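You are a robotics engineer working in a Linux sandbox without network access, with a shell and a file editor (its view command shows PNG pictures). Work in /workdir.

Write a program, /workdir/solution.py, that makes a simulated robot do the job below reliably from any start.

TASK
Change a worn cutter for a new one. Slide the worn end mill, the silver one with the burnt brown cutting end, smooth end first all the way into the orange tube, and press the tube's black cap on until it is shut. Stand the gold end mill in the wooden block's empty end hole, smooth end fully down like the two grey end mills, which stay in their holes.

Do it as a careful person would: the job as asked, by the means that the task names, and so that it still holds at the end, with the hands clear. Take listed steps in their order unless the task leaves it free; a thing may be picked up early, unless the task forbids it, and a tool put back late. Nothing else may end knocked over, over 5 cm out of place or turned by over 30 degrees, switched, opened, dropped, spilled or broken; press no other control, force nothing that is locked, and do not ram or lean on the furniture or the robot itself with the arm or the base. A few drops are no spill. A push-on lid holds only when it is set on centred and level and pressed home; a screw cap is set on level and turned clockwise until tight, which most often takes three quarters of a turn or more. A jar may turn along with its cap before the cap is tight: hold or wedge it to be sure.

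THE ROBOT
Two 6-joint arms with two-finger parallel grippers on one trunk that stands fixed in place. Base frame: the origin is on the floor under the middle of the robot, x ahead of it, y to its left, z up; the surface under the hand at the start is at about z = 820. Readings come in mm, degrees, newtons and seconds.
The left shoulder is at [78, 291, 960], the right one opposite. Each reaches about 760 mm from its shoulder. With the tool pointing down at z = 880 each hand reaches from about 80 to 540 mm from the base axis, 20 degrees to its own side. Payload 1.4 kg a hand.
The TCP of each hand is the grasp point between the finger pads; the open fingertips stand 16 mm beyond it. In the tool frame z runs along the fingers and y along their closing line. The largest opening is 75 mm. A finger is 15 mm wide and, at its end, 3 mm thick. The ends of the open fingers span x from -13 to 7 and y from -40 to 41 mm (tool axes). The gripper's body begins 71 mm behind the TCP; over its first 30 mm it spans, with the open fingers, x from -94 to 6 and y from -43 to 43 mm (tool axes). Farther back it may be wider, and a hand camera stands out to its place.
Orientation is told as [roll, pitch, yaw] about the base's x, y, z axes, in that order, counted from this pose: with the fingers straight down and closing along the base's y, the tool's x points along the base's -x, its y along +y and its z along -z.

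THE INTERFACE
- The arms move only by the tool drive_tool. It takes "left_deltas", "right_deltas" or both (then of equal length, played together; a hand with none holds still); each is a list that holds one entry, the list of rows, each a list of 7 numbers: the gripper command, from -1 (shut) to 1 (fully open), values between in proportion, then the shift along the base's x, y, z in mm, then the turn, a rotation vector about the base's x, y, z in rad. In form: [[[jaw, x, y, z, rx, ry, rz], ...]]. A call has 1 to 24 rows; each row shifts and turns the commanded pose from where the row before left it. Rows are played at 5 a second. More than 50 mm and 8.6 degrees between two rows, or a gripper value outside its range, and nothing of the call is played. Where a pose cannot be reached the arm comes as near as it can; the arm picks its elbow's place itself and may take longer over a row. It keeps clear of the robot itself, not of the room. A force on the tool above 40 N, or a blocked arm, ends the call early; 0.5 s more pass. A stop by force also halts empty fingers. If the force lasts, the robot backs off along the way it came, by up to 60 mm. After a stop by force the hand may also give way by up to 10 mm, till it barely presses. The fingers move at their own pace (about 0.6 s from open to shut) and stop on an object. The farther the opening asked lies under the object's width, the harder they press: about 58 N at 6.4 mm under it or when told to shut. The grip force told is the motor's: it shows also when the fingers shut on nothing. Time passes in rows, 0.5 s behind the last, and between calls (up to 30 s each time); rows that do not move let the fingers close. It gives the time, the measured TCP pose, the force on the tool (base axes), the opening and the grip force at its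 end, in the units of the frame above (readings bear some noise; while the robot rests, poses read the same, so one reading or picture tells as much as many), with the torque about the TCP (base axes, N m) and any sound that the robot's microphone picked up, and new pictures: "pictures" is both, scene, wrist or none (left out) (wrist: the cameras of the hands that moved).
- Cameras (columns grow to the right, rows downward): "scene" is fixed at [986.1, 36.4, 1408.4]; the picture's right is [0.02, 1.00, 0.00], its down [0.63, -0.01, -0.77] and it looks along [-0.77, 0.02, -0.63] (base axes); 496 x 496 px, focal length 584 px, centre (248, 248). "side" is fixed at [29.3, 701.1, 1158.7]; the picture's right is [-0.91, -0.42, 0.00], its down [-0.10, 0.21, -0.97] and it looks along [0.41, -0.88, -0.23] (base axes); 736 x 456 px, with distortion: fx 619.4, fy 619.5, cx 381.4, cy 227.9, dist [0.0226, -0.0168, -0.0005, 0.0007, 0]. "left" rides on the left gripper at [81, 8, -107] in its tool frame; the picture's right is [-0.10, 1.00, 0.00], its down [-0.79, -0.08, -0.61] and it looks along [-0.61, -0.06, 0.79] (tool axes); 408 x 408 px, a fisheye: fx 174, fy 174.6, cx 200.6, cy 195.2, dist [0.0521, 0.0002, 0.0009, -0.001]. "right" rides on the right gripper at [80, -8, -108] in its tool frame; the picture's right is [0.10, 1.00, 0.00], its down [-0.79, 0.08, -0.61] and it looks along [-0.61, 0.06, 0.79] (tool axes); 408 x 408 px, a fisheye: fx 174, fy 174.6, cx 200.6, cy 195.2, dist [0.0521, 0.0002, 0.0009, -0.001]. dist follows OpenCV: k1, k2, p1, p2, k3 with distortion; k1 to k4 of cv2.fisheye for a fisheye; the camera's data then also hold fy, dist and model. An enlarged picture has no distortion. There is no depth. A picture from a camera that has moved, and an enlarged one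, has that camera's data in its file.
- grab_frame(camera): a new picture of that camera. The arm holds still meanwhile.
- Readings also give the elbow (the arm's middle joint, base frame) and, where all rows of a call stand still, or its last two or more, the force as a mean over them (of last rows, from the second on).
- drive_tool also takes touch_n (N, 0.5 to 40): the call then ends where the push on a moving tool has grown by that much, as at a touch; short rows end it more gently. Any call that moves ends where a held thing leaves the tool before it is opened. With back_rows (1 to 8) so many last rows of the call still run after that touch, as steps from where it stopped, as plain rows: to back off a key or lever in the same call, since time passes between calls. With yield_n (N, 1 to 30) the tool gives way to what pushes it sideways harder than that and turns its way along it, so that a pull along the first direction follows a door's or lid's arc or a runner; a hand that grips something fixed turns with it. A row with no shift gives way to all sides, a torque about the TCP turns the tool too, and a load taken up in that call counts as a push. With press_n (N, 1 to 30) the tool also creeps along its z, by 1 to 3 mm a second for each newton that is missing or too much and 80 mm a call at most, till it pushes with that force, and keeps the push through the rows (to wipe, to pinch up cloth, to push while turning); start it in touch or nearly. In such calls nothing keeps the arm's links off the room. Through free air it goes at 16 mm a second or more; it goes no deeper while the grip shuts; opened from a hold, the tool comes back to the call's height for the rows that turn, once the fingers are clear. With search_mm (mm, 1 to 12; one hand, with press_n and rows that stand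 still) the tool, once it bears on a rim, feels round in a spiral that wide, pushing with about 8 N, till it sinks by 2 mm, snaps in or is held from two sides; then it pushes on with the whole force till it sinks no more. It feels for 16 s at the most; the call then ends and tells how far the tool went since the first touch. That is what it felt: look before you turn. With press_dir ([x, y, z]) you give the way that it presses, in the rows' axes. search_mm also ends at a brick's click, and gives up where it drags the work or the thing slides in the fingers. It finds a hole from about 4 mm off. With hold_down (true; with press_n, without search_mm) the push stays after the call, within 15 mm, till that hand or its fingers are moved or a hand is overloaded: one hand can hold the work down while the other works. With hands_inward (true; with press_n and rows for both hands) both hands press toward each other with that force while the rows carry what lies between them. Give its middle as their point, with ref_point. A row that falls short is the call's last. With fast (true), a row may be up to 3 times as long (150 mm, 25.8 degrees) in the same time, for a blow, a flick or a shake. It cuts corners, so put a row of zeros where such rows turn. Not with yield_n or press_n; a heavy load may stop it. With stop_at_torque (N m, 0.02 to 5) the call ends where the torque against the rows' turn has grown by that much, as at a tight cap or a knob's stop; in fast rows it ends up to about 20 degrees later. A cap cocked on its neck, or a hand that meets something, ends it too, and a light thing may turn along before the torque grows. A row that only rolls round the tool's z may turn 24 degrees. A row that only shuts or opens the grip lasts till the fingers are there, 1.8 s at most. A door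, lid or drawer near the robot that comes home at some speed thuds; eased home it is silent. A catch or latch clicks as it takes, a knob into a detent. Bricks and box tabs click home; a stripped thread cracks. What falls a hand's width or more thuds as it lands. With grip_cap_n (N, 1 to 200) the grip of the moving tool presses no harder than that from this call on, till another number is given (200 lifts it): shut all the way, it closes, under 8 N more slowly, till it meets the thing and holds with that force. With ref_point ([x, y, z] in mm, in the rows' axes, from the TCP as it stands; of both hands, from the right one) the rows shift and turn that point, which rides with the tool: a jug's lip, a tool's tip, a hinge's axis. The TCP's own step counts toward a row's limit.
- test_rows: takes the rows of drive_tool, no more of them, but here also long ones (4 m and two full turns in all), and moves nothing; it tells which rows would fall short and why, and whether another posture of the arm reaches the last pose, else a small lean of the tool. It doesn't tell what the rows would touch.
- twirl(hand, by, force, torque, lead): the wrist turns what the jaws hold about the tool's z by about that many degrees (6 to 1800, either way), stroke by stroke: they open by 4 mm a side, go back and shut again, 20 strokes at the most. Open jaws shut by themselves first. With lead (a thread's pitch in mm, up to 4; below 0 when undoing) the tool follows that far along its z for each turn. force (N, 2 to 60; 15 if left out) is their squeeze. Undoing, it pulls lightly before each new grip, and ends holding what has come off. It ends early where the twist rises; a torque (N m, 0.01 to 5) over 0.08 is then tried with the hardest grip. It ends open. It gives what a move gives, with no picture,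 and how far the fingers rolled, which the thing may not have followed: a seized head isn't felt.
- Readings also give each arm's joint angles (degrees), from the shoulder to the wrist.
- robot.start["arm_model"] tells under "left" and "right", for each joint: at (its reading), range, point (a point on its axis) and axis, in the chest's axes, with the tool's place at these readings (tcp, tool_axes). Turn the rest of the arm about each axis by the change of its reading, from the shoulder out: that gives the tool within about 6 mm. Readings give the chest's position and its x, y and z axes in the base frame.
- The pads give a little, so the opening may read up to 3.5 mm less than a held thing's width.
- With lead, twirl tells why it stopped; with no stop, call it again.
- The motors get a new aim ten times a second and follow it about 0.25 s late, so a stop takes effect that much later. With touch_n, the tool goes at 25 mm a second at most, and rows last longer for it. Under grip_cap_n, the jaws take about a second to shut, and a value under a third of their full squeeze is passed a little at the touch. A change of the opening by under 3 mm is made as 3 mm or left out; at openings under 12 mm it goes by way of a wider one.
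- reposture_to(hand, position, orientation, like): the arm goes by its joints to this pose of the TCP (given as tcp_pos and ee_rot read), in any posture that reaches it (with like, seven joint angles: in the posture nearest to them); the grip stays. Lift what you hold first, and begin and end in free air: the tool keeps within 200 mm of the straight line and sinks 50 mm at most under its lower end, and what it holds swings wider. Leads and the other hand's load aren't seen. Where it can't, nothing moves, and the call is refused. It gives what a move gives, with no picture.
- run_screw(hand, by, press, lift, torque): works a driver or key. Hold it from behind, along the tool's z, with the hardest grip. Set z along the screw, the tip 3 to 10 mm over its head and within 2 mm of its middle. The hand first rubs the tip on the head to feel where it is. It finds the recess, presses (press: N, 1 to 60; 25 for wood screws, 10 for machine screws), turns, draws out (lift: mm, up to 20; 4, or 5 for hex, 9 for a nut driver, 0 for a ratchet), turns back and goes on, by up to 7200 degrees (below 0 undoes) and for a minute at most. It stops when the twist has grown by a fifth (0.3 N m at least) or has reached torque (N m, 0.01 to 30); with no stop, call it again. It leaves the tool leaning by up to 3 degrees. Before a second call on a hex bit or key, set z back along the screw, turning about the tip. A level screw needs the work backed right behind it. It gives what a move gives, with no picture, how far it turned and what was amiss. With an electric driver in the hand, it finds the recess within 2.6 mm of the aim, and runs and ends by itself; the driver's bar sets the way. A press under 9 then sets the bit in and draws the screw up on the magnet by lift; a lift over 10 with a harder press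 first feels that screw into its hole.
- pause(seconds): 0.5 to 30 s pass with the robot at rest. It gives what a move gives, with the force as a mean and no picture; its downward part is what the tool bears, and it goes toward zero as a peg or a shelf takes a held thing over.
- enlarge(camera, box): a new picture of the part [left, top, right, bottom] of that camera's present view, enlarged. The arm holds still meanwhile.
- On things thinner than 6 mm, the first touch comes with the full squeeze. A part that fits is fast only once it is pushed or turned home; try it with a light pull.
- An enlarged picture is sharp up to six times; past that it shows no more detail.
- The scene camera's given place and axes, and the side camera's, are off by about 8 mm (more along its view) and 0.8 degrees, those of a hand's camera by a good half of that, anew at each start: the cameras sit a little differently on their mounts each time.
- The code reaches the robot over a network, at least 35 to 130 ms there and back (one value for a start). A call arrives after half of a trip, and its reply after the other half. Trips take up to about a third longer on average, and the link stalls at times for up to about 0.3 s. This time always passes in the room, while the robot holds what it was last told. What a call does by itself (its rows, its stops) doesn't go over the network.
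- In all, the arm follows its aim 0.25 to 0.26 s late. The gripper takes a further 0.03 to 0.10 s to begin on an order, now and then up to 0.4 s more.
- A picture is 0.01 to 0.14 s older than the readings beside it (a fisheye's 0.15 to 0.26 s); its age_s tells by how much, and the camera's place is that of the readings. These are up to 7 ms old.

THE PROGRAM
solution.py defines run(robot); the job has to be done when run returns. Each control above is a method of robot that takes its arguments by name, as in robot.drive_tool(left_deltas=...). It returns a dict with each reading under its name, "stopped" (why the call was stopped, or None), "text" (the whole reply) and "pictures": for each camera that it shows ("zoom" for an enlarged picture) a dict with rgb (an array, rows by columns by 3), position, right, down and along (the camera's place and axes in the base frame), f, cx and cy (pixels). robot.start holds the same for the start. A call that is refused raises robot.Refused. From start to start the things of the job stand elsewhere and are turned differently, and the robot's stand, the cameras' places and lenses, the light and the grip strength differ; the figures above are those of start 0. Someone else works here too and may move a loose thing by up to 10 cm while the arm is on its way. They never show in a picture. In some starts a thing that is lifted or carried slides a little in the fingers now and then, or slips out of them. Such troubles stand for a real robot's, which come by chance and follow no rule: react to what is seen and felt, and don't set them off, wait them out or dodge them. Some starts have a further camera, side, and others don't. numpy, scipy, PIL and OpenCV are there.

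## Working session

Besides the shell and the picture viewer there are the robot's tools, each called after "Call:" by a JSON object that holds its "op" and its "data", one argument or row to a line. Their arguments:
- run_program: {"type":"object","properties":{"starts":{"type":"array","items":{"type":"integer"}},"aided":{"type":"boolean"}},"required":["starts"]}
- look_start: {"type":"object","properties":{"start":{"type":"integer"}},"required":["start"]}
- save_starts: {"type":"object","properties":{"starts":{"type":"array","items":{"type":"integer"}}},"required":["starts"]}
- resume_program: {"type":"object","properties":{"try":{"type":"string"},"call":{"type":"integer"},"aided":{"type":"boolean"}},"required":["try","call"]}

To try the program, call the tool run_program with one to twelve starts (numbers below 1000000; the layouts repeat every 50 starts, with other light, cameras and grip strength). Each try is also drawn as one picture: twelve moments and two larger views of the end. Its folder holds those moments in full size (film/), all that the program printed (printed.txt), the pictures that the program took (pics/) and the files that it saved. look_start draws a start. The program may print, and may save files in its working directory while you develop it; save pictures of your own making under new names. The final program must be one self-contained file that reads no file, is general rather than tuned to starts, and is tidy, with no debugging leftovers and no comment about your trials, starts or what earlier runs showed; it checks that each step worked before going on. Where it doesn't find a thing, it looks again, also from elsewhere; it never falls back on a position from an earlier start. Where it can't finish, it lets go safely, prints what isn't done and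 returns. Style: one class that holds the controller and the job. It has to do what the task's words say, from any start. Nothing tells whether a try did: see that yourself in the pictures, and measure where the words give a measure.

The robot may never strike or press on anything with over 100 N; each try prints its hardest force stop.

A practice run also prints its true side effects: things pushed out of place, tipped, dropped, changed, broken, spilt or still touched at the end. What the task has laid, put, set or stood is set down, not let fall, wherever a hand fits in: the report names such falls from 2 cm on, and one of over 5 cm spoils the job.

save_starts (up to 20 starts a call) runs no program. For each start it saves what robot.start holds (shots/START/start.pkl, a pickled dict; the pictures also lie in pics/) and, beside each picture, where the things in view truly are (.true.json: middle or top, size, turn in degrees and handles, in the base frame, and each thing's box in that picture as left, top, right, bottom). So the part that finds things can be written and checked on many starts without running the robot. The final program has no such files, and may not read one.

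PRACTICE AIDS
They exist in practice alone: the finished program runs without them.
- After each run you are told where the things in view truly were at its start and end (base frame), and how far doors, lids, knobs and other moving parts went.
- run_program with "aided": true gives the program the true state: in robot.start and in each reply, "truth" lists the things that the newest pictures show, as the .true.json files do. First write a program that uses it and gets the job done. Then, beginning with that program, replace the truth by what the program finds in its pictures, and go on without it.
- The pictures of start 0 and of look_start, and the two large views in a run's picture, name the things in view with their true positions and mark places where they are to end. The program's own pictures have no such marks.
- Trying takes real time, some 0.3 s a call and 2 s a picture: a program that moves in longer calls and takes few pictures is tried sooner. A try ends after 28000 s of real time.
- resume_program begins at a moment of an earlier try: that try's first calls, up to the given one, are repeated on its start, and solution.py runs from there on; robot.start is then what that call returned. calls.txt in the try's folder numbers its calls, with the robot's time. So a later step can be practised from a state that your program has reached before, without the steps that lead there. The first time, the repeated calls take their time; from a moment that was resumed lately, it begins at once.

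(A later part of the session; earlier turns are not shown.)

Call:
{"op": "run_program", "data": {
  "starts": [50,54,56,59,64,68,70,72,73,75,76,29],
  "aided": true
}}

```text
start 50: the program ran to its end; ended at 485 s after 285 calls; force stops 0; side effects: none; picture: runs/034_start50/film.png
truly, at the start (base frame, mm): worn 12 mm end mill middle [344.0, 100.0, 826.0], turned -90.0 degrees; tube top [487.0, 61.0, 824.0], turned -115.0 degrees; end mill tube middle [487.0, 61.0, 866.0], turned -115.0 degrees; 12 mm end mill middle [459.0, 150.0, 826.0], turned -90.0 degrees; fourth block hole top [620.0, 63.0, 828.0], turned -90.0 degrees; tube cap middle [360.0, 10.0, 829.0], turned -90.0 degrees; tool holder middle [362.0, 503.0, 1087.0], turned -90.0 degrees; 12 mm end mill middle [620.0, 177.0, 869.0], turned -90.0 degrees; 12 mm end mill middle [620.0, 101.0, 869.0], turned -50.0 degrees; collet nut middle [620.0, 320.0, 927.0], turned -90.0 degrees; tool holder middle [449.0, 511.0, 1082.0], turned -90.0 degrees; end mill block middle [620.0, 120.0, 838.0], turned -90.0 degrees; collet chuck middle [620.0, 320.0, 882.0], turned -90.0 degrees; collet middle [626.0, -140.0, 844.0], turned -90.0 degrees; collet middle [626.0, -192.0, 844.0], turned -90.0 degrees; tool holder middle [554.0, 517.0, 1090.0], turned -90.0 degrees
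truly, at the end (base frame, mm): worn 12 mm end mill middle [488.0, 61.0, 865.0], turned 145.0 degrees; tube top [486.0, 62.0, 824.0], turned -115.0 degrees; end mill tube middle [486.0, 62.0, 866.0], turned -115.0 degrees; 12 mm end mill middle [619.0, 62.0, 869.0], turned 149.0 degrees; fourth block hole top [620.0, 63.0, 828.0], turned -90.0 degrees; tool holder middle [362.0, 503.0, 1087.0], turned -90.0 degrees; tool holder middle [449.0, 511.0, 1082.0], turned -90.0 degrees; tool holder middle [554.0, 517.0, 1090.0], turned -90.0 degrees
truly, parts that move: bench scale tare button slides from 0 (shut) to 2 (open) mm: -0 at the start, -0 to -0 on the way, -0 at the end; main switch turns from 0 (shut) to 90 (open) degrees: 90 at the start, 90 to 90 on the way, 90 at the end; clamp switch turns from 0 (shut) to 90 (open) degrees: 0 at the start, 0 to 0 on the way, 0 at the end
Done.

start 54: the program ran to its end; ended at 464 s after 270 calls; force stops 0; side effects: none; picture: runs/034_start54/film.png
truly, at the start (base frame, mm): worn 12 mm end mill middle [444.0, 50.0, 826.0], turned -90.0 degrees; tube top [472.0, -153.0, 824.0], turned -133.0 degrees; end mill tube middle [472.0, -153.0, 866.0], turned -133.0 degrees; 12 mm end mill middle [559.0, 100.0, 826.0], turned -90.0 degrees; fourth block hole top [720.0, 13.0, 828.0], turned -90.0 degrees; tool holder middle [462.0, 453.0, 1087.0], turned -90.0 degrees; tool holder middle [549.0, 461.0, 1082.0], turned -90.0 degrees; tube cap middle [460.0, -40.0, 829.0], turned -90.0 degrees; tool holder middle [654.0, 467.0, 1090.0], turned -90.0 degrees
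truly, at the end (base frame, mm): worn 12 mm end mill middle [470.0, -152.0, 865.0], turned 57.0 degrees; tube top [472.0, -153.0, 824.0], turned -133.0 degrees; end mill tube middle [472.0, -153.0, 866.0], turned -133.0 degrees; 12 mm end mill middle [721.0, 13.0, 869.0], turned 63.0 degrees; fourth block hole top [720.0, 13.0, 828.0], turned -90.0 degrees; tool holder middle [462.0, 453.0, 1087.0], turned -90.0 degrees; tool holder middle [549.0, 461.0, 1082.0], turned -90.0 degrees; tube cap middle [472.0, -153.0, 906.0], turned -100.0 degrees
truly, parts that move: bench scale tare button slides from 0 (shut) to 2 (open) mm: -0 at the start, -0 to -0 on the way, -0 at the end
Done.

start 56: the program ran to its end; ended at 445 s after 256 calls; force stops 0; side effects: none; picture: runs/034_start56/film.png
truly, at the start (base frame, mm): worn 12 mm end mill middle [444.0, 50.0, 826.0], turned -90.0 degrees; tube top [520.0, -34.0, 824.0], turned 55.0 degrees; end mill tube middle [520.0, -34.0, 866.0], turned 55.0 degrees; 12 mm end mill middle [559.0, 100.0, 826.0], turned -90.0 degrees; fourth block hole top [720.0, 13.0, 828.0], turned -90.0 degrees; tube cap middle [460.0, -40.0, 829.0], turned -90.0 degrees; tool holder middle [462.0, 453.0, 1087.0], turned -90.0 degrees
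truly, at the end (base frame, mm): worn 12 mm end mill middle [517.0, -35.0, 865.0], turned 70.0 degrees; tube top [519.0, -34.0, 824.0], turned 55.0 degrees; end mill tube middle [519.0, -34.0, 866.0], turned 55.0 degrees; 12 mm end mill middle [721.0, 13.0, 869.0], turned 82.0 degrees; fourth block hole top [720.0, 13.0, 828.0], turned -90.0 degrees; tool holder middle [462.0, 453.0, 1087.0], turned -90.0 degrees
truly, parts that move: bench scale tare button slides from 0 (shut) to 2 (open) mm: -0 at the start, -0 to -0 on the way, -0 at the end
Done.

start 59: the program ran to its end; ended at 532 s after 289 calls; force stops 0; side effects: none; picture: runs/034_start59/film.png
truly, at the start (base frame, mm): worn 12 mm end mill middle [394.0, 50.0, 826.0], turned -90.0 degrees; tube top [549.0, 25.0, 824.0], turned 135.0 degrees; end mill tube middle [549.0, 25.0, 866.0], turned 135.0 degrees; 12 mm end mill middle [509.0, 100.0, 826.0], turned -90.0 degrees; fourth block hole top [670.0, 13.0, 828.0], turned -90.0 degrees; tube cap middle [410.0, -40.0, 829.0], turned -90.0 degrees; tool holder middle [412.0, 453.0, 1087.0], turned -90.0 degrees; tool holder middle [499.0, 461.0, 1082.0], turned -90.0 degrees
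truly, at the end (base frame, mm): worn 12 mm end mill middle [542.0, 28.0, 865.0], turned 78.0 degrees; tube top [544.0, 28.0, 824.0], turned 135.0 degrees; end mill tube middle [544.0, 28.0, 866.0], turned 135.0 degrees; 12 mm end mill middle [669.0, 14.0, 869.0], turned 152.0 degrees; fourth block hole top [670.0, 13.0, 828.0], turned -90.0 degrees; tool holder middle [412.0, 453.0, 1087.0], turned -90.0 degrees
truly, parts that move: bench scale tare button slides from 0 (shut) to 2 (open) mm: -0 at the start, -0 to -0 on the way, -0 at the end
Done.

start 64: the program ran to its end; ended at 473 s after 277 calls; force stops 0; side effects: none; picture: runs/034_start64/film.png
truly, at the start (base frame, mm): worn 12 mm end mill middle [343.0, 0.0, 826.0], turned -90.0 degrees; tube top [477.0, -17.0, 824.0], turned 21.0 degrees; end mill tube middle [477.0, -17.0, 866.0], turned 21.0 degrees; 12 mm end mill middle [459.0, 50.0, 826.0], turned -90.0 degrees; fourth block hole top [620.0, -37.0, 828.0], turned -90.0 degrees; tube cap middle [360.0, -90.0, 829.0], turned -90.0 degrees; tool holder middle [362.0, 403.0, 1087.0], turned -90.0 degrees; tool holder middle [449.0, 411.0, 1082.0], turned -90.0 degrees; collet nut middle [620.0, 220.0, 927.0], turned -90.0 degrees; 12 mm end mill middle [620.0, 77.0, 869.0], turned -90.0 degrees; 12 mm end mill middle [620.0, 1.0, 869.0], turned -50.0 degrees; collet chuck middle [620.0, 220.0, 882.0], turned -90.0 degrees; end mill block middle [620.0, 20.0, 838.0], turned -90.0 degrees; collet middle [626.0, -240.0, 844.0], turned -90.0 degrees; tool holder middle [554.0, 417.0, 1090.0], turned -90.0 degrees; collet middle [626.0, -292.0, 844.0], turned -90.0 degrees
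truly, at the end (base frame, mm): worn 12 mm end mill middle [476.0, -17.0, 865.0], turned 140.0 degrees; tube top [476.0, -18.0, 824.0], turned 21.0 degrees; end mill tube middle [476.0, -18.0, 866.0], turned 21.0 degrees; 12 mm end mill middle [620.0, -36.0, 869.0], turned 131.0 degrees; fourth block hole top [620.0, -37.0, 828.0], turned -90.0 degrees; tool holder middle [362.0, 403.0, 1087.0], turned -90.0 degrees; tool holder middle [449.0, 411.0, 1082.0], turned -90.0 degrees; tool holder middle [554.0, 417.0, 1090.0], turned -90.0 degrees
truly, parts that move: bench scale tare button slides from 0 (shut) to 2 (open) mm: -0 at the start, -0 to -0 on the way, -0 at the end
Done.

start 68: the program ran to its end; ended at 522 s after 304 calls; force stops 0; side effects: none; picture: runs/034_start68/film.png
truly, at the start (base frame, mm): worn 12 mm end mill middle [394.0, 50.0, 826.0], turned -90.0 degrees; tube top [499.0, -24.0, 824.0], turned 178.0 degrees; end mill tube middle [499.0, -24.0, 866.0], turned 178.0 degrees; 12 mm end mill middle [509.0, 100.0, 826.0], turned -90.0 degrees; fourth block hole top [670.0, 13.0, 828.0], turned -90.0 degrees; tube cap middle [410.0, -40.0, 829.0], turned -90.0 degrees; tool holder middle [412.0, 453.0, 1087.0], turned -90.0 degrees; collet middle [676.0, -190.0, 844.0], turned -90.0 degrees; collet middle [676.0, -242.0, 844.0], turned -90.0 degrees; tool holder middle [499.0, 461.0, 1082.0], turned -90.0 degrees; 12 mm end mill middle [670.0, 127.0, 869.0], turned -90.0 degrees; collet middle [676.0, -294.0, 844.0], turned -90.0 degrees; 12 mm end mill middle [670.0, 51.0, 869.0], turned -50.0 degrees
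truly, at the end (base frame, mm): worn 12 mm end mill middle [497.0, -24.0, 865.0], turned 68.0 degrees; tube top [499.0, -24.0, 824.0], turned 178.0 degrees; end mill tube middle [499.0, -24.0, 866.0], turned 178.0 degrees; 12 mm end mill middle [669.0, 13.0, 869.0], turned 122.0 degrees; fourth block hole top [670.0, 13.0, 828.0], turned -90.0 degrees; tool holder middle [412.0, 453.0, 1087.0], turned -90.0 degrees
truly, parts that move: bench scale tare button slides from 0 (shut) to 2 (open) mm: -0 at the start, -0 to -0 on the way, -0 at the end; measure button slides from 0 (shut) to 4 (open) mm: -0 at the start, -0 to -0 on the way, -0 at the end; runout button slides from 0 (shut) to 4 (open) mm: -0 at the start, -0 to -0 on the way, -0 at the end; main switch turns from 0 (shut) to 90 (open) degrees: 90 at the start, 90 to 90 on the way, 90 at the end
Done.

start 70: the program ran to its end; ended at 513 s after 282 calls; force stops 0; side effects: none; picture: runs/034_start70/film.png
truly, at the start (base frame, mm): worn 12 mm end mill middle [394.0, 100.0, 826.0], turned -90.0 degrees; tube top [400.0, 63.0, 824.0], turned -32.0 degrees; end mill tube middle [400.0, 63.0, 866.0], turned -32.0 degrees; 12 mm end mill middle [509.0, 150.0, 826.0], turned -90.0 degrees; fourth block hole top [670.0, 63.0, 828.0], turned -90.0 degrees; tube cap middle [410.0, 10.0, 829.0], turned -90.0 degrees; tool holder middle [412.0, 503.0, 1087.0], turned -90.0 degrees; tool holder middle [499.0, 511.0, 1082.0], turned -90.0 degrees; 12 mm end mill middle [670.0, 177.0, 869.0], turned -90.0 degrees; 12 mm end mill middle [670.0, 101.0, 869.0], turned -50.0 degrees; collet nut middle [670.0, 320.0, 927.0], turned -90.0 degrees; end mill block middle [670.0,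 120.0, 838.0], turned -90.0 degrees; collet chuck middle [670.0, 320.0, 882.0], turned -90.0 degrees
truly, at the end (base frame, mm): worn 12 mm end mill middle [396.0, 58.0, 865.0], turned 151.0 degrees; tube top [397.0, 60.0, 824.0], turned -32.0 degrees; end mill tube middle [397.0, 60.0, 866.0], turned -32.0 degrees; 12 mm end mill middle [669.0, 62.0, 869.0], turned 73.0 degrees; fourth block hole top [670.0, 63.0, 828.0], turned -90.0 degrees; tube cap middle [397.0, 60.0, 906.0], turned -118.0 degrees; 12 mm end mill middle [670.0, 101.0, 869.0], turned -50.0 degrees; 12 mm end mill middle [670.0, 177.0, 869.0], turned -90.0 degrees; end mill block middle [670.0, 120.0, 838.0], turned -90.0 degrees; tool holder middle [412.0, 503.0, 1087.0], turned -90.0 degrees; collet nut middle [670.0, 320.0, 927.0], turned -90.0 degrees; collet chuck middle [670.0, 320.0, 882.0], turned -90.0 degrees
truly, parts that move: bench scale tare button slides from 0 (shut) to 2 (open) mm: -0 at the start, -0 to -0 on the way, -0 at the end
Setback: the fingers have lost the worn.
Done.

start 72: the program ran to its end; ended at 510 s after 283 calls; force stops 0; side effects: none; picture: runs/034_start72/film.png
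truly, at the start (base frame, mm): worn 12 mm end mill middle [444.0, 50.0, 826.0], turned -90.0 degrees; tube top [545.0, 29.0, 824.0], turned 62.0 degrees; end mill tube middle [545.0, 29.0, 866.0], turned 62.0 degrees; 12 mm end mill middle [559.0, 100.0, 826.0], turned -90.0 degrees; fourth block hole top [720.0, 13.0, 828.0], turned -90.0 degrees; tube cap middle [460.0, -40.0, 829.0], turned -90.0 degrees; tool holder middle [462.0, 453.0, 1087.0], turned -90.0 degrees
truly, at the end (base frame, mm): worn 12 mm end mill middle [542.0, 31.0, 865.0], turned 76.0 degrees; tube top [544.0, 30.0, 824.0], turned 61.0 degrees; end mill tube middle [544.0, 30.0, 866.0], turned 61.0 degrees; 12 mm end mill middle [720.0, 14.0, 869.0], turned 49.0 degrees; fourth block hole top [720.0, 13.0, 828.0], turned -90.0 degrees
truly, parts that move: bench scale tare button slides from 0 (shut) to 2 (open) mm: -0 at the start, -0 to -0 on the way, -0 at the end
Done.

start 73: the program ran to its end; ended at 730 s after 400 calls; force stops 0; side effects: none; picture: runs/034_start73/film.png
truly, at the start (base frame, mm): worn 12 mm end mill middle [394.0, 50.0, 826.0], turned -90.0 degrees; tube top [402.0, 10.0, 824.0], turned 169.0 degrees; end mill tube middle [402.0, 10.0, 866.0], turned 169.0 degrees; 12 mm end mill middle [509.0, 100.0, 826.0], turned -90.0 degrees; fourth block hole top [670.0, 13.0, 828.0], turned -90.0 degrees; tube cap middle [410.0, -40.0, 829.0], turned -90.0 degrees; tool holder middle [412.0, 453.0, 1087.0], turned -90.0 degrees; tool holder middle [499.0, 461.0, 1082.0], turned -90.0 degrees; 12 mm end mill middle [670.0, 127.0, 869.0], turned -90.0 degrees
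truly, at the end (base frame, mm): worn 12 mm end mill middle [399.0, 6.0, 865.0], turned 147.0 degrees; tube top [400.0, 8.0, 824.0], turned 169.0 degrees; end mill tube middle [400.0, 8.0, 866.0], turned 169.0 degrees; 12 mm end mill middle [671.0, 12.0, 869.0], turned 133.0 degrees; fourth block hole top [670.0, 13.0, 828.0], turned -90.0 degrees; tool holder middle [412.0, 453.0, 1087.0], turned -90.0 degrees; tool holder middle [499.0, 461.0, 1082.0], turned -90.0 degrees; tool holder middle [604.0, 467.0, 1090.0], turned -90.0 degrees
truly, parts that move: bench scale tare button slides from 0 (shut) to 2 (open) mm: -0 at the start, -0 to -0 on the way, -0 at the end
Setback: the fingers have lost the worn.
Setback: the fingers have lost the gold.
Setback: the fingers have lost the gold.
Done.

start 75: the program ran to its end; ended at 601 s after 335 calls; force stops 0; side effects: none; picture: runs/034_start75/film.png
truly, at the start (base frame, mm): worn 12 mm end mill middle [394.0, 100.0, 826.0], turned -90.0 degrees; tube top [380.0, 66.0, 824.0], turned -86.0 degrees; end mill tube middle [380.0, 66.0, 866.0], turned -86.0 degrees; 12 mm end mill middle [508.0, 150.0, 826.0], turned -90.0 degrees; fourth block hole top [670.0, 63.0, 828.0], turned -90.0 degrees; tool holder middle [412.0, 503.0, 1087.0], turned -90.0 degrees; collet middle [676.0, -244.0, 844.0], turned -90.0 degrees; collet middle [676.0, -192.0, 844.0], turned -90.0 degrees; tube cap middle [410.0, 10.0, 829.0], turned -90.0 degrees; collet middle [676.0, -140.0, 844.0], turned -90.0 degrees; collet tray middle [700.0, -190.0, 829.0], turned -88.0 degrees; tool holder middle [499.0, 511.0, 1082.0], turned -90.0 degrees; measure button middle [675.0, -485.0, 901.0], slid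 to -0.0 (shut 0.0, open 4.0); runout button middle [675.0, -540.0, 901.0], slid to -0.0 (shut 0.0, open 4.0); collet middle [726.0, -140.0, 844.0], turned -90.0 degrees; collet nut middle [670.0, 320.0, 927.0], turned -90.0 degrees
truly, at the end (base frame, mm): worn 12 mm end mill middle [378.0, 64.0, 865.0], turned 69.0 degrees; tube top [379.0, 64.0, 824.0], turned -86.0 degrees; end mill tube middle [379.0, 64.0, 866.0], turned -86.0 degrees; 12 mm end mill middle [669.0, 64.0, 869.0], turned 75.0 degrees; fourth block hole top [670.0, 63.0, 828.0], turned -90.0 degrees; tool holder middle [412.0, 503.0, 1087.0], turned -90.0 degrees; tool holder middle [499.0, 511.0, 1082.0], turned -90.0 degrees; tube cap middle [379.0, 64.0, 906.0], turned -116.0 degrees
truly, parts that move: measure button slides from 0 (shut) to 4 (open) mm: -0 at the start, -0 to -0 on the way, -0 at the end; runout button slides from 0 (shut) to 4 (open) mm: -0 at the start, -0 to -0 on the way, -0 at the end; cool button slides from 0 (shut) to 4 (open) mm: -0 at the start, -0 to -0 on the way, -0 at the end; bench scale tare button slides from 0 (shut) to 2 (open) mm: -0 at the start, -0 to -0 on the way, -0 at the end
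Setback: the fingers have lost the gold.
Setback: the fingers have lost the gold.
Done.

start 76: the program ran to its end; ended at 751 s after 405 calls; force stops 0; side effects: none; picture: runs/034_start76/film.png
truly, at the start (base frame, mm): worn 12 mm end mill middle [444.0, 50.0, 826.0], turned -90.0 degrees; tube top [564.0, -56.0, 824.0], turned 152.0 degrees; end mill tube middle [564.0, -56.0, 866.0], turned 152.0 degrees; 12 mm end mill middle [559.0, 100.0, 826.0], turned -90.0 degrees; fourth block hole top [720.0, 13.0, 828.0], turned -90.0 degrees; tool holder middle [462.0, 453.0, 1087.0], turned -90.0 degrees; tube cap middle [460.0, -40.0, 829.0], turned -90.0 degrees; tool holder middle [549.0, 461.0, 1082.0], turned -90.0 degrees; tool holder middle [654.0, 467.0, 1090.0], turned -90.0 degrees
truly, at the end (base frame, mm): worn 12 mm end mill middle [561.0, -59.0, 865.0], turned -50.0 degrees; tube top [561.0, -57.0, 824.0], turned 152.0 degrees; end mill tube middle [561.0, -57.0, 866.0], turned 152.0 degrees; 12 mm end mill middle [721.0, 14.0, 869.0], turned 82.0 degrees; fourth block hole top [720.0, 13.0, 828.0], turned -90.0 degrees; tool holder middle [549.0, 461.0, 1082.0], turned -90.0 degrees
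truly, parts that move: bench scale tare button slides from 0 (shut) to 2 (open) mm: -0 at the start, -0 to -0 on the way, -0 at the end
Setback: the fingers have lost the worn.
Setback: the fingers have lost the worn.
Done.

start 29: the program ran to its end; ended at 515 s after 286 calls; force stops 0; side effects: none; picture: runs/034_start29/film.png
truly, at the start (base frame, mm): worn 12 mm end mill middle [344.0, 50.0, 826.0], turned -90.0 degrees; tube top [471.0, -21.0, 824.0], turned -113.0 degrees; end mill tube middle [471.0, -21.0, 866.0], turned -113.0 degrees; 12 mm end mill middle [459.0, 100.0, 826.0], turned -90.0 degrees; fourth block hole top [620.0, 13.0, 828.0], turned -90.0 degrees; tube cap middle [360.0, -40.0, 829.0], turned -90.0 degrees; tool holder middle [362.0, 453.0, 1087.0], turned -90.0 degrees; 12 mm end mill middle [620.0, 127.0, 869.0], turned -90.0 degrees; 12 mm end mill middle [620.0, 51.0, 869.0], turned -50.0 degrees; end mill block middle [620.0, 70.0, 838.0], turned -90.0 degrees; collet nut middle [620.0, 270.0, 927.0], turned -90.0 degrees; tool holder middle [449.0, 461.0, 1082.0], turned -90.0 degrees; collet middle [626.0, -190.0, 844.0], turned -90.0 degrees; collet chuck middle [620.0, 270.0, 882.0], turned -90.0 degrees; collet middle [626.0, -242.0, 844.0], turned -90.0 degrees
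truly, at the end (base frame, mm): worn 12 mm end mill middle [471.0, -22.0, 865.0], turned 139.0 degrees; tube top [471.0, -21.0, 824.0], turned -113.0 degrees; end mill tube middle [471.0, -21.0, 866.0], turned -113.0 degrees; 12 mm end mill middle [619.0, 12.0, 869.0], turned 165.0 degrees; fourth block hole top [620.0, 13.0, 828.0], turned -90.0 degrees; tool holder middle [362.0, 453.0, 1087.0], turned -90.0 degrees; tool holder middle [449.0, 461.0, 1082.0], turned -90.0 degrees
truly, parts that move: bench scale tare button slides from 0 (shut) to 2 (open) mm: -0 at the start, -0 to -0 on the way, -0 at the end; main switch turns from 0 (shut) to 90 (open) degrees: 90 at the start, 90 to 90 on the way, 90 at the end
Done.
```

```bash
cd /workdir && ls && cat build.sh && wc -l src/*.py solution.py
```

```text
a.png
armerr.pkl
b.png
base_exp.py
build.sh
c.png
dev.py
job.py
kin.py
kin2.py
lg.py
m0.png
m1.png
mkprobe.py
mont.py
mounts.pkl
off.py
old
pics
plot.py
runs
s1.txt
s2.txt
shots
solution.py
src
start0
summ.py
t_arm.py
t_arm2.py
t_calls.py
t_dir.py
t_f2.py
t_f3.py
t_fill.py
t_fing.py
t_fit.py
t_loc.py
t_mask.py
t_moves.py
t_picks.py
t_picks2.py
t_plan.py
t_press.py
t_refit.py
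t_rel.py
t_rel2.py
t_scene.py
t_sweep.py
t_watch.py
tr.sh
v.py
w.py
#!/bin/bash
# ./build.sh [dev]
cd /workdir; cat src/1_geo.py src/2_vis.py src/3_job.py > job.py
if [ "$1" = dev ]; then cat job.py src/9_dev.py > solution.py; else cp job.py solution.py; fi
python -c "import solution" && wc -l solution.py
   202 src/1_geo.py
   226 src/2_vis.py
  1140 src/3_job.py
    89 src/9_dev.py
    13 src/9_fault.py
  1657 solution.py
  3327 total
```

```bash
cd /workdir && cat src/3_job.py | sed -n 1,520p
```

```text
def grip_pose(kind, p, R, grip):
    """The tool's pose for a grip on a thing that rests on the table; the fingers' ends just reach the table."""
    if kind in MILLS:
        place, axes = p + grip.along * R[:, 2], leaning(bearing(R[:, 2]) + grip.heading, grip.tilt)
    else:
        axes = leaning(grip.heading, grip.tilt)
        place = p - 8 * axes[:, 2]
    return np.array([place[0], place[1], TABLE - (TIPS @ axes[2]).min()]), axes


def upright_pose(held_p, held_R, foot, heading):
    """The tool's pose that holds a thing upright with its foot at a place, given its pose in the tool's axes."""
    axis = held_R[:, 2]
    R = leaning(heading, np.degrees(np.arctan2(-axis[0], -axis[2])))
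    R = spin(np.cross(R @ axis, UP)) @ R
    return foot - R @ held_p, R


def weakest(first, second):
    """The ease of a plan of two parts: mostly that of its harder part."""
    return 0.85 * min(first, second) + 0.15 * max(first, second)


class Setback(Exception):
    """A step has gone wrong and must be begun again."""


class Job:
    """The controller and the job: what is known, looking, moving, planning, handling, and the steps themselves."""

    def __init__(self, robot):
        self.robot = robot
        self.covariance = np.zeros((0, 0))
        self.arms, self.bodies, self.lenses = {}, {}, {}
        self.snapped = False
        for hand in SIDE:
            self.arms[hand] = SimpleNamespace(at=self.claim(12), error=np.zeros(12), q=np.zeros(6), sag=np.zeros(6),
                                              opening=75.0, load=None, grip=None)
        self.read(robot.start)
        for hand, arm in self.arms.items():
            arm.aim, arm.opening = arm.q, arm.width
            self.covariance[arm.at, arm.at] = np.diag(np.square([1.5, 2, 2, 3, 3, 4, *PLAY]))
            self.add(f'{hand} fingers', hand, *self.pose(hand), np.zeros(6))
        for camera in ('scene', *SIDE):
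            lens = self.lenses[camera] = dict(robot.grab_frame(camera=camera)['pictures'][camera], white=150.0)
            axes = np.column_stack([lens['right'], lens['down'], lens['along']])
            holder, spread = (camera, (4.5, 0.5)) if camera in SIDE else (None, (10, 0.8))
            self.add(f'{camera} camera', holder, np.array(lens['position']), Rotation.from_matrix(axes).as_matrix(),
                     np.repeat(spread, 3))
        for name in SIZES:
            self.add(name, None, *resting(name, BENCH.mean(0), 0), np.zeros(6))

    # ----- What is known: the filter's state -----

    def claim(self, count):
        self.covariance = np.pad(self.covariance, (0, count))
        return slice(len(self.covariance) - count, len(self.covariance))

    def add(self, name, *placing):
        self.bodies[name] = SimpleNamespace(at=self.claim(6), known=False, certainty=0.0)
        self.put(name, *placing)

    def put(self, name, holder, p, R, spread):
        """Sets a body's pose anew. It then rides on its holder, in whose axes the spread is given."""
        body = self.bodies[name]
        origin, frame = self.pose(holder)
        body.holder, body.p, body.R = holder, frame.T @ (p - origin), frame.T @ R
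        self.covariance[body.at, :] = self.covariance[:, body.at] = 0
        self.loosen(name, spread)

    def loosen(self, name, spread):
        at = self.bodies[name].at
        self.covariance[at, at] += np.diag(np.square(spread))

    def unsettle(self, name, shift, yaw):
        """Allows that a thing on the table has slid and turned by about this much."""
        self.loosen(name, [shift, shift, 0, 0, 0, yaw * (name not in ('tube', 'cap'))])

    def allow_slide(self, name, shift, angle):
        """Allows that a held thing has slid between the pads, and swung about their middle, by about this much."""
        held, closing = self.bodies[name], np.array([0.0, 1.0, 0.0])
        swing = angle * np.append(np.radians(np.cross(closing, held.p - [0, 0, 11])), closing)
        self.covariance[held.at, held.at] += np.outer(swing, swing)
        self.loosen(name, [shift, 0.05, shift, 0.1, 0.1, 0.1])

    def turn_round(self, name):
        """Swaps the ends of a thing that lies on the table."""
        body = self.bodies[name]
        shift = 2 * (self.middle(name) - body.p) * [1, 1, 0]
        body.p, body.R = body.p + shift, turn(2, 180) @ body.R
        change = np.eye(len(self.covariance))
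        change[body.at, body.at][:3, 3:] = np.radians(np.cross(np.eye(3), shift).T)
        self.covariance = change @ self.covariance @ change.T

    def seat(self, name):
        """Believes that a thing sits fully down in its host."""
        host = HOSTS[name]
        self.put(name, host, self.mouth(host) - DEPTHS[name] * UP, self.pose(host)[1], [1, 1, 2, 1, 1, 0])
        self.bodies[name].known = True

    def ground(self, name, known):
        """Believes that a thing rests on the table under its last place; if that is not known, it must be sought."""
        self.put(name, None, *resting(name, self.middle(name), self.heading(name)), [0, 0, 0.1, 0, 0, 0])
        self.unsettle(name, 5, 4)
        self.bodies[name].known = known

    def placed(self, name):
        """The pose of a hand or body, and its twist for a unit change of each part of the state."""
        if name in self.bodies:
            body = self.bodies[name]
            origin, frame, twist = self.placed(body.holder)
            p = origin + frame @ body.p
            twist[:, body.at] = np.block([[frame, np.radians(np.cross(p, frame.T).T)], [0 * frame, np.radians(frame)]])
            return p, frame @ body.R, twist
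        twist = np.zeros((6, len(self.covariance)))
        if name is None:
            return np.zeros(3), np.eye(3), twist
        p, R, pivots, axes = chain(name, self.posture(name))
        twist[:, self.arms[name].at] = np.tile(np.radians(np.hstack([np.cross(pivots, axes), axes]).T), 2)
        return p, R, twist

    def pose(self, name):
        return self.placed(name)[:2]

    def posture(self, hand):
        """The true joint angles: the readings, a lasting error, and one that changes as the arm moves."""
        arm = self.arms[hand]
        return arm.q + arm.error[:6] + arm.error[6:]

    def middle(self, name):
        p, R = self.pose(name)
        return p + R[:, 2] * (BLOCK[2] if name == 'block' else SIZES[name][1]) / 2

    def heading(self, name):
        return bearing(self.pose(name)[1][:, 2 if name in MILLS else 0])

    def mouth(self, host):
        p, R = self.pose(host)
        return p + R @ MOUTHS[host]

    def loose(self):
        return [name for name in SIZES if self.bodies[name].holder is None]

    def face(self, name):
        """What a thing is recognised by: the tube by its cap, once that is on."""
        return 'cap' if self.bodies['cap'].holder == name else name

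    def correct(self, step):
        for arm in self.arms.values():
            arm.error = arm.error + step[arm.at]
        for body in self.bodies.values():
            body.p, body.R = body.p + step[body.at][:3], spin(np.radians(step[body.at][3:])) @ body.R

    def snapshot(self):
        return copy.deepcopy((self.covariance, {**self.arms, **self.bodies}))

    def restore(self, snapshot):
        self.covariance, saved = copy.deepcopy(snapshot)
        for name, part in {**self.arms, **self.bodies}.items():
            vars(part).update(vars(saved[name]))

    def read(self, reply):
        for hand, arm in self.arms.items():
            R = Rotation.from_euler('xyz', reply[f'{hand}_ee_rot'], degrees=True).as_matrix() @ DOWN_POSE
            q = inverse(hand, np.array(reply[f'{hand}_tcp_pos'], float), R)
            keep, changing = np.exp(-np.abs(q - arm.q).max() / 30), slice(arm.at.start + 6, arm.at.stop)
            arm.q, arm.width = q, reply[f'{hand}_grip_width']
            arm.error[6:] *= keep
            self.covariance[changing, :] *= keep
            self.covariance[:, changing] *= keep
            self.slacken(hand, 1 - keep ** 2)

    def slacken(self, hand, share):
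        """Allows for a share of the play in an arm's joints."""
        at = self.arms[hand].at
        self.covariance[at, at][6:, 6:] += share * np.diag(PLAY ** 2)

    # ----- Looking -----

    def picture(self, camera, point=None, size=0):
        """A picture with the table's colour made white; given a point, an enlarged one of what lies round it."""
        lens = self.lenses[camera]
        if point is None:
            picture = self.robot.grab_frame(camera=camera)['pictures'][camera]
        else:
            eye, axes = self.pose(f'{camera} camera')
            width = lens['rgb'].shape[0]
            half = int(np.clip(size * lens['f'] / np.linalg.norm(point - eye), width / 12, width / 2))
            u, v = np.clip(project(lens, (point - eye) @ axes), half, width - half).astype(int).tolist()
            box = [u - half, v - half, u + half, v + half]
            picture = self.robot.enlarge(camera=camera, box=box)['pictures']['zoom']
        picture = self.sighted(dict(picture, camera=camera))
        grid = np.array(list(itertools.product(np.arange(310, 700, 8.0), np.arange(-250, 250, 8.0), [TABLE])))
        uv = project(picture, (grid - picture['eye']) @ picture['axes'])
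        table = sample(picture['rgb'].astype(np.float32), uv)[framed(picture, uv)]
        table = table[(np.ptp(table, axis=1) < 0.25 * table.mean(1)) & (table.mean(1) > 70)]
        if len(table) > 100:
            lens['white'] = np.median(table, 0)
        picture['image'] = np.float32(picture['rgb'] / lens['white'])
        return picture

    def sighted(self, picture):
        """Gives a picture its camera's pose as it is now believed to be."""
        picture['eye'], picture['axes'], picture['twist'] = self.placed(f"{picture['camera']} camera")
        return picture

    def in_sight(self, picture, name, X):
        """Which points of a thing lie in a picture with no arm or other thing before them."""
        rays = picture['eye'] - X
        length = np.linalg.norm(rays, axis=1, keepdims=True)
        steps = np.hstack([np.tile(np.cumsum(np.linspace(1, 9, 60)), (len(X), 1)), length - np.arange(54, 160, 4)])
        way = X[:, None] + (rays / length)[:, None] * np.clip(steps, 1, length - 50)[..., None]
        free = framed(picture, project(picture, -rays @ picture['axes']))
        if name.endswith('fingers'):
            return free
        for hand, arm in self.arms.items():
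            p, R, pivots, _ = chain(hand, self.posture(hand))
            free &= hand_gap((way - p) @ R, arm.width).min(1) > 1
            links = np.linspace(pivots[1:3], pivots[2:4], 8).reshape(-1, 3) - X[:, None]
            nearest = np.clip(np.einsum('nki,ni->nk', links, rays / length ** 2), 0, 1)
            free &= np.linalg.norm(links - nearest[..., None] * rays[:, None], axis=2).min(1) > 55
        for other in SIZES:
            if other != name and self.bodies[other].known and (other, self.bodies[other].holder) != ('worn', name):
                p, R = self.pose(other)
                free &= thing_gap(other, (way - p) @ R).min(1) > 0.5
        return free

    def edges(self, picture, name):
        """The visible part of a body's outline, and its share of the whole."""
        p, R = self.pose(name)
        holder = self.bodies[name].holder
        edges = outline(name, (picture['eye'] - p) @ R) if name in SIZES else finger_outline(self.arms[holder].width)
        visible = self.in_sight(picture, name, p + edges[:, :3] @ R.T)
        return edges[visible], visible.mean()

    def pixels(self, picture, X):
        """The pixels of points, and their change for a mm along each axis."""
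        uv, *near = (project(picture, (X + d - picture['eye']) @ picture['axes']) for d in (0, *0.01 * np.eye(3)))
        return uv, (np.stack(near, -1) - uv[..., None]) / 0.01

    def fit(self, picture, name, strict=False):
        """Draws a body's outline onto the edges in a picture. The state is kept only if enough of them are found."""
        saved, C = self.snapshot(), self.covariance
        moved = np.zeros(len(C))
        for doubt in (1, 0.4, 0.1, 0.02):
            self.sighted(picture)
            p, R, twist = self.placed(name)
            if doubt > 0.1:
                edges, _ = self.edges(picture, name)
            if len(edges) < 10:
                break
            X = p + edges[:, :3] @ R.T
            uv, slope = self.pixels(picture, X)
            normals = unit(np.einsum('nij,nj->ni', slope, edges[:, 3:6] @ R.T))[:, ::-1] * [1, -1]
            normals *= np.sign(np.einsum('ni,nij,nj->n', normals, slope, edges[:, 6:9] @ R.T))[:, None]
            slope = np.einsum('ni,nij->nj', normals, slope)
            scale = np.linalg.norm(slope, axis=1)
            J = np.hstack([slope, np.cross(X, slope)]) @ (twist - picture['twist'])
            noise = np.hypot(0.3, edges[:, 12] * scale)
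            variances, modes = np.linalg.eigh(J @ C @ J.T)
            spreads = np.minimum(np.sqrt(np.abs(variances[-6:])), 3 * np.linalg.norm(scale))
            modes = doubt * modes[:, -6:] * spreads
            reach = np.clip((3 * np.linalg.norm(modes, axis=1) + 4 * noise).max(), 4, 50)
            offset, clear, miss = agree(*find_edges(picture['image'], uv, normals, edges[:, 9:12], reach),
                                        modes, noise + 0.25)
            trust = ramp(clear, 0.15, 0.4)
            weight = trust / (1 + (miss / (1.5 * noise + 0.3)) ** 2) ** 2 / (2 * noise) ** 2
            # Blur and shadows shift and swell the whole outline a little, which says nothing about the pose.
            blur = np.column_stack([normals, np.ones(len(X))]) * (0.7 if name == 'worn' else 0.35)
            share = np.linalg.solve(np.eye(3) + blur.T * weight @ blur, blur.T * weight)
            pull = C @ J.T * weight @ (np.eye(len(X)) - blur @ share)
            gain = np.linalg.inv(np.eye(len(C)) + pull @ J)
            step = gain @ (pull @ offset - moved)
            self.correct(step)
            moved += step
        else:
            found = trust * (np.abs(offset - blur @ share @ offset) < 0.4 + 2 * noise)
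            by_direction = np.linalg.solve(normals.T @ normals + 2 * np.eye(2), normals.T * found @ normals + np.eye(2))
            least = (0.62 if name == 'cap' else 0.5) + 0.11 * strict
            if found.mean() > least and np.linalg.eigvals(by_direction).real.min() > least - 0.2:
                self.covariance = (gain @ C + C @ gain.T) / 2
                self.sighted(picture)
                return True
        self.restore(saved)
        self.sighted(picture)
        return False

    def holes_evidence(self, picture):
        """Evidence (-1 to 1) that the grey mills stand in the holes of the block where they are believed to be."""
        p, R = self.pose('block')
        evidence = 0.0
        for pair in ((HOLES[3], HOLES[0]), (HOLES[1], HOLES[2])):
            filled, empty = (p + x * R[:, 0] + np.outer(BLOCK[2] + np.arange(10, 50, 4), UP) for x in pair)
            visible = self.in_sight(picture, 'block', filled) & self.in_sight(picture, 'block', empty)
            if visible.sum() >= 4:
                evidence += (dark_post(picture, filled[visible]) - dark_post(picture, empty[visible])) / 2
        return evidence

    def recognise(self, picture, name, strict=False):
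        """Fits a thing to a picture; the block and the gold mill are first turned round if the evidence says so."""
        thing, saved = self.bodies[name], self.snapshot()
        if name in ('gold', 'block') and thing.holder is None:
            if not self.fit(picture, name):
                return False
            certainty = thing.certainty
            if name == 'block':
                certainty += self.holes_evidence(picture)
            elif self.edges(picture, name)[1] > 0.7:
                certainty += flutes_evidence(picture, *self.pose(name))
            self.restore(saved)
            if certainty < 0:
                self.turn_round(name)
            thing.certainty = min(abs(certainty), 2)
        if not self.fit(picture, name, strict):
            return False
        return name != 'worn' or not strict or looks_worn(picture, *self.pose(name))

    def locate(self, picture, name, reach):
        """The score, middle and heading of the best match for a thing, within reach of its last place."""
        maps = likeness(picture['image'], name)
        radius, length = SIZES[name]
        upright, step = name in ('tube', 'cap'), min(radius * 0.6, 8)
        grid = np.stack(np.meshgrid(*[np.arange(-reach, reach + 1, step)] * 2, [0]), -1).reshape(-1, 3)
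        centres = grid[np.linalg.norm(grid, axis=1) <= reach] + self.middle(name)
        centres = centres[((centres[:, :2] > BENCH[0]) & (centres[:, :2] < BENCH[1])).all(1)]
        for other in self.loose():
            if self.bodies[other].known and self.face(other) != name:
                p, R = self.pose(other)
                centres = centres[thing_gap(other, (centres - p) @ R) > 5]
        spine = centres[:, None] + np.outer((-0.35, 0, 0.35), UP) * length * upright
        uv = project(picture, (spine - picture['eye']) @ picture['axes'])
        centres = centres[(sample(maps, uv)[..., :2].max(2) * framed(picture, uv)).max(1) > 0.3]
        if name not in ('block', 'tube') and reach > 100:
            centres = centres[self.in_sight(picture, name, centres)]
        if not len(centres):
            return 0.0, None, 0.0
        yaws = np.radians([0] if upright else np.arange(0, 360 if name == 'worn' else 180, 12))
        scores = np.array([resemblance(picture, maps, name, centres, np.full(len(centres), yaw)) for yaw in yaws])
        k, i = np.unravel_index(scores.argmax(), scores.shape)
        nudges = np.array(list(itertools.product(np.linspace(-1, 1, 9), repeat=3)))
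        centres = centres[i] + nudges * [1.5 * step, 1.5 * step, 0]
        yaws = yaws[k] + 0.15 * nudges[:, 2] * (not upright)
        scores = resemblance(picture, maps, name, centres, yaws)
        weights = np.exp((scores - scores.max()) / 0.02)
        yaw = np.degrees(weights @ yaws / weights.sum())
        if name in ('gold', 'block') and np.cos(np.radians(yaw - self.heading(name))) < 0:
            yaw += 180
        return scores.max(), weights @ centres / weights.sum(), yaw

    def sighting(self, picture, name):
        """How the pixel of a thing's middle changes with the state, and its covariance for a mm along each axis."""
        X = self.middle(name)
        slope = self.pixels(picture, X)[1]
        return np.hstack([slope, np.cross(X, slope)]) @ (self.placed(name)[2] - picture['twist']), slope @ slope.T

    def take_in(self, picture, name, centre):
        """Takes in a rough sighting of a thing's middle, unless it is too far from where the thing should be."""
        J, metric = self.sighting(picture, name)
        miss = self.pixels(picture, centre)[0] - self.pixels(picture, self.middle(name))[0]
        spread = J @ self.covariance @ J.T + 2.5 ** 2 * metric + 0.7 ** 2 * np.eye(2)
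        if miss @ np.linalg.solve(spread, miss) > 16:
            return False
        # The sighting only gives the outline its start, so the covariance is left for the outline to narrow.
        self.correct(self.covariance @ J.T @ np.linalg.solve(spread, miss))
        self.sighted(picture)
        return True

    def track(self, picture, name):
        """Measures a thing that should still be where it was."""
        face = self.face(name)
        J, metric = self.sighting(self.sighted(picture), face)
        doubt = np.sqrt(np.trace(np.linalg.solve(metric, J @ self.covariance @ J.T)))
        if doubt < 4 and self.recognise(picture, face):
            return True
        saved = self.snapshot()
        score, centre, _ = self.locate(picture, face, min(3 * doubt + 12, 90))
        if score > 0.35 and self.take_in(picture, face, centre) and self.recognise(picture, face):
            return True
        self.restore(saved)
        return False

    def adopt(self, picture, name, centre, yaw):
        """Believes that a thing rests at a new place if its outline is found there."""
        saved, face = self.snapshot(), self.face(name)
        for nudge in (0, 5, -5) if name in MILLS else (0,):
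            self.put(name, None, *resting(name, centre, yaw + nudge), [0, 0, 0.1, 0, 0, 0])
            self.unsettle(name, 40, 4)
            self.bodies[name].known, self.bodies[name].certainty = True, 0.0
            if self.edges(self.sighted(picture), face)[1] > 0.55 and self.recognise(picture, face):
                return True
            self.restore(saved)
        return False

    def has_room(self, name):
        """Whether a thing can be where it is believed to be, or another one is there already."""
        p, R = self.pose(name)
        others = self.obstacles(name, *(guest for guest in HOSTS if self.bodies[guest].holder))
        return thing_gap(name, (others - p) @ R).min() > -3

    def seek(self, picture, name):
        """Looks for a thing near its last place, then all over the bench; an enlarged picture has to bear it out."""
        saved, face = self.snapshot(), self.face(name)
        parts = sorted({face, name})
        for reach in (130, 500) if self.bodies[name].known else (500,):
            score, centre, yaw = self.locate(self.sighted(picture), face, reach)
            if score > (0.45 if face in ('tube', 'block') else 0.55) and self.adopt(picture, name, centre, yaw):
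                self.unsettle(name, 1.5, 2)
                if len(self.inspect(picture['camera'], parts, strict=True)) == len(parts) and self.has_room(name):
                    return True
                self.restore(saved)
        return False

    def survey(self, camera):
        """Looks at all loose things in a camera's view, follows those that have moved, and names those it saw."""
        picture = self.picture(camera)
        known = [name for name in self.loose() if self.bodies[name].known]
        due = [name for name in known if self.edges(picture, self.face(name))[1] > 0.6]
        for name in due:
            self.unsettle(name, 0.3, 0.3)
        start = best = self.snapshot()
        seen = []
        # The first thing sets the camera for the rest. If several then fail, it was the wrong one to begin with.
        for first in range(len(due)):
            tracked = [name for name in due[first:] + due[:first] if self.track(picture, name)]
            if len(tracked) > len(seen):
                seen, best = tracked, self.snapshot()
            if len(seen) >= max(len(due) - 1, 2):
                break
            self.restore(start)
            if camera in SIDE:
                self.slacken(camera, 8)
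        self.restore(best)
        return seen + [name for name in self.loose()
                       if name not in seen and (name in due or name not in known) and self.seek(picture, name)]

    def inspect(self, camera, names, point=None, size=None, strict=False):
        """Measures things in an enlarged picture, and names those that it confirmed."""
        if point is None:
            point, size = self.middle(names[0]), SIZES[names[0]][1] / 2 + 25
        picture = self.picture(camera, point, size)
        return [name for name in names if self.recognise(picture, name, strict)]

    def in_view(self, camera, point):
        eye, axes = self.pose(f'{camera} camera')
        return framed(self.lenses[camera], project(self.lenses[camera], (point - eye) @ axes))

    def hidden(self, camera, name):
        return self.edges(self.sighted(dict(self.lenses[camera], camera=camera)), name)[1] <= 0.6

    def tube_filled(self):
        """Has a hand look down into the tube: empty, it is orange all over; filled, it shows the mill's grey tips."""
        hand = min(SIDE, key=lambda hand: np.linalg.norm(self.mouth('tube') - root(hand)))
        self.park(OTHER[hand])
        self.arms[hand].opening = 75
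        self.travel(hand, self.mouth('tube') + 125 * UP, leaning(bearing(self.mouth('tube') - root(hand)), 22))
        self.unsettle('tube', 3, 0)
        if 'tube' not in self.survey(hand):
            raise Setback('the tube is not where it was')
        picture = self.picture(hand, self.mouth('tube') - 20 * UP, 50)
        self.fit(picture, 'tube')
        spots = self.mouth('tube') + [r * toward(a) for r in (1.5, 3, 4.5, 6, 7) for a in range(0, 360, 15)]
        red, _, blue = colours(picture, spots).T + 0.05
        return np.percentile(blue / red, 92) > 0.38

    def look_round(self, camera):
        """A survey that first looks whether a lost cap or gold mill has fallen into its place."""
        for name in ('cap', 'gold'):
            host, saved = HOSTS[name], self.snapshot()
            if self.bodies[host].known and not self.bodies[name].known and self.in_view(camera, self.mouth(host)):
                self.unsettle(host, 2, 0.5)
                self.seat(name)
                if len(self.inspect(camera, [host, name], self.middle(name) - 25 * UP, 75, strict=True)) < 2:
                    self.restore(saved)
        return self.survey(camera)

    def search(self):
        """Looks for all loose things: with the scene camera, then with the hands' cameras from more and more places."""
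        seen = self.look_round('scene')
        if self.bodies['tube'].known and not self.bodies['worn'].known and self.tube_filled():
            self.seat('worn')
        for heading, out in ((35, 330), (55, 380), (15, 380), (40, 240), (30, 480)):
            for hand, s in SIDE.items():
                if set(seen) >= set(self.loose()):
                    return
                self.park(OTHER[hand])
                self.travel(hand, root(hand) + out * toward(-s * heading) + 70 * UP, leaning(-s * heading, 35))
                seen += self.look_round(hand)
        missing = [name for name in self.loose() if name not in seen]
        if missing:
            raise Setback(f"not found on the bench: {', '.join(missing)}")

    # ----- Moving -----

    def play(self, hand, aims, stride=35, rest=2, **options):
        """Sends an arm's aim through joint angles, and then lets it come to rest."""
        arm = self.arms[hand]
        rows = []
        for aim in np.clip(aims, LOWER - 3, UPPER):
            for count in itertools.count(1):
                poses = [forward(hand, q) for q in np.linspace(arm.aim, aim, count + 1)]
                steps = np.array([[*(b[0] - a[0]), *twist_between(a[1], b[1])] for a, b in zip(poses, poses[1:])])
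                if np.linalg.norm(steps.reshape(-1, 2, 3) / [[stride], [0.13]], axis=2).max() <= 1:
                    break
            rows += steps.tolist()
            arm.aim = aim
        rows = [[float(np.clip(arm.opening / 37.5 - 1, -1, 1)), *row] for row in rows + [[0.0] * 6] * rest]
        for start in range(0, len(rows), 24):
            reply = self.robot.drive_tool(**{f'{hand}_deltas': [rows[start:start + 24]]}, **options)
            self.read(reply)
            self.snapped |= 'snap' in reply['text']
            short = 'out of reach' in reply['text']
            if reply['stopped'] or short:
                arm.aim = arm.q
            if arm.load and arm.width < 2 * SIZES[arm.load][0] - 5:
                name, arm.load = arm.load, None
                self.ground(name, known=False)
                raise Setback(f'the fingers have lost the {name}')
            if reply['stopped']:
```

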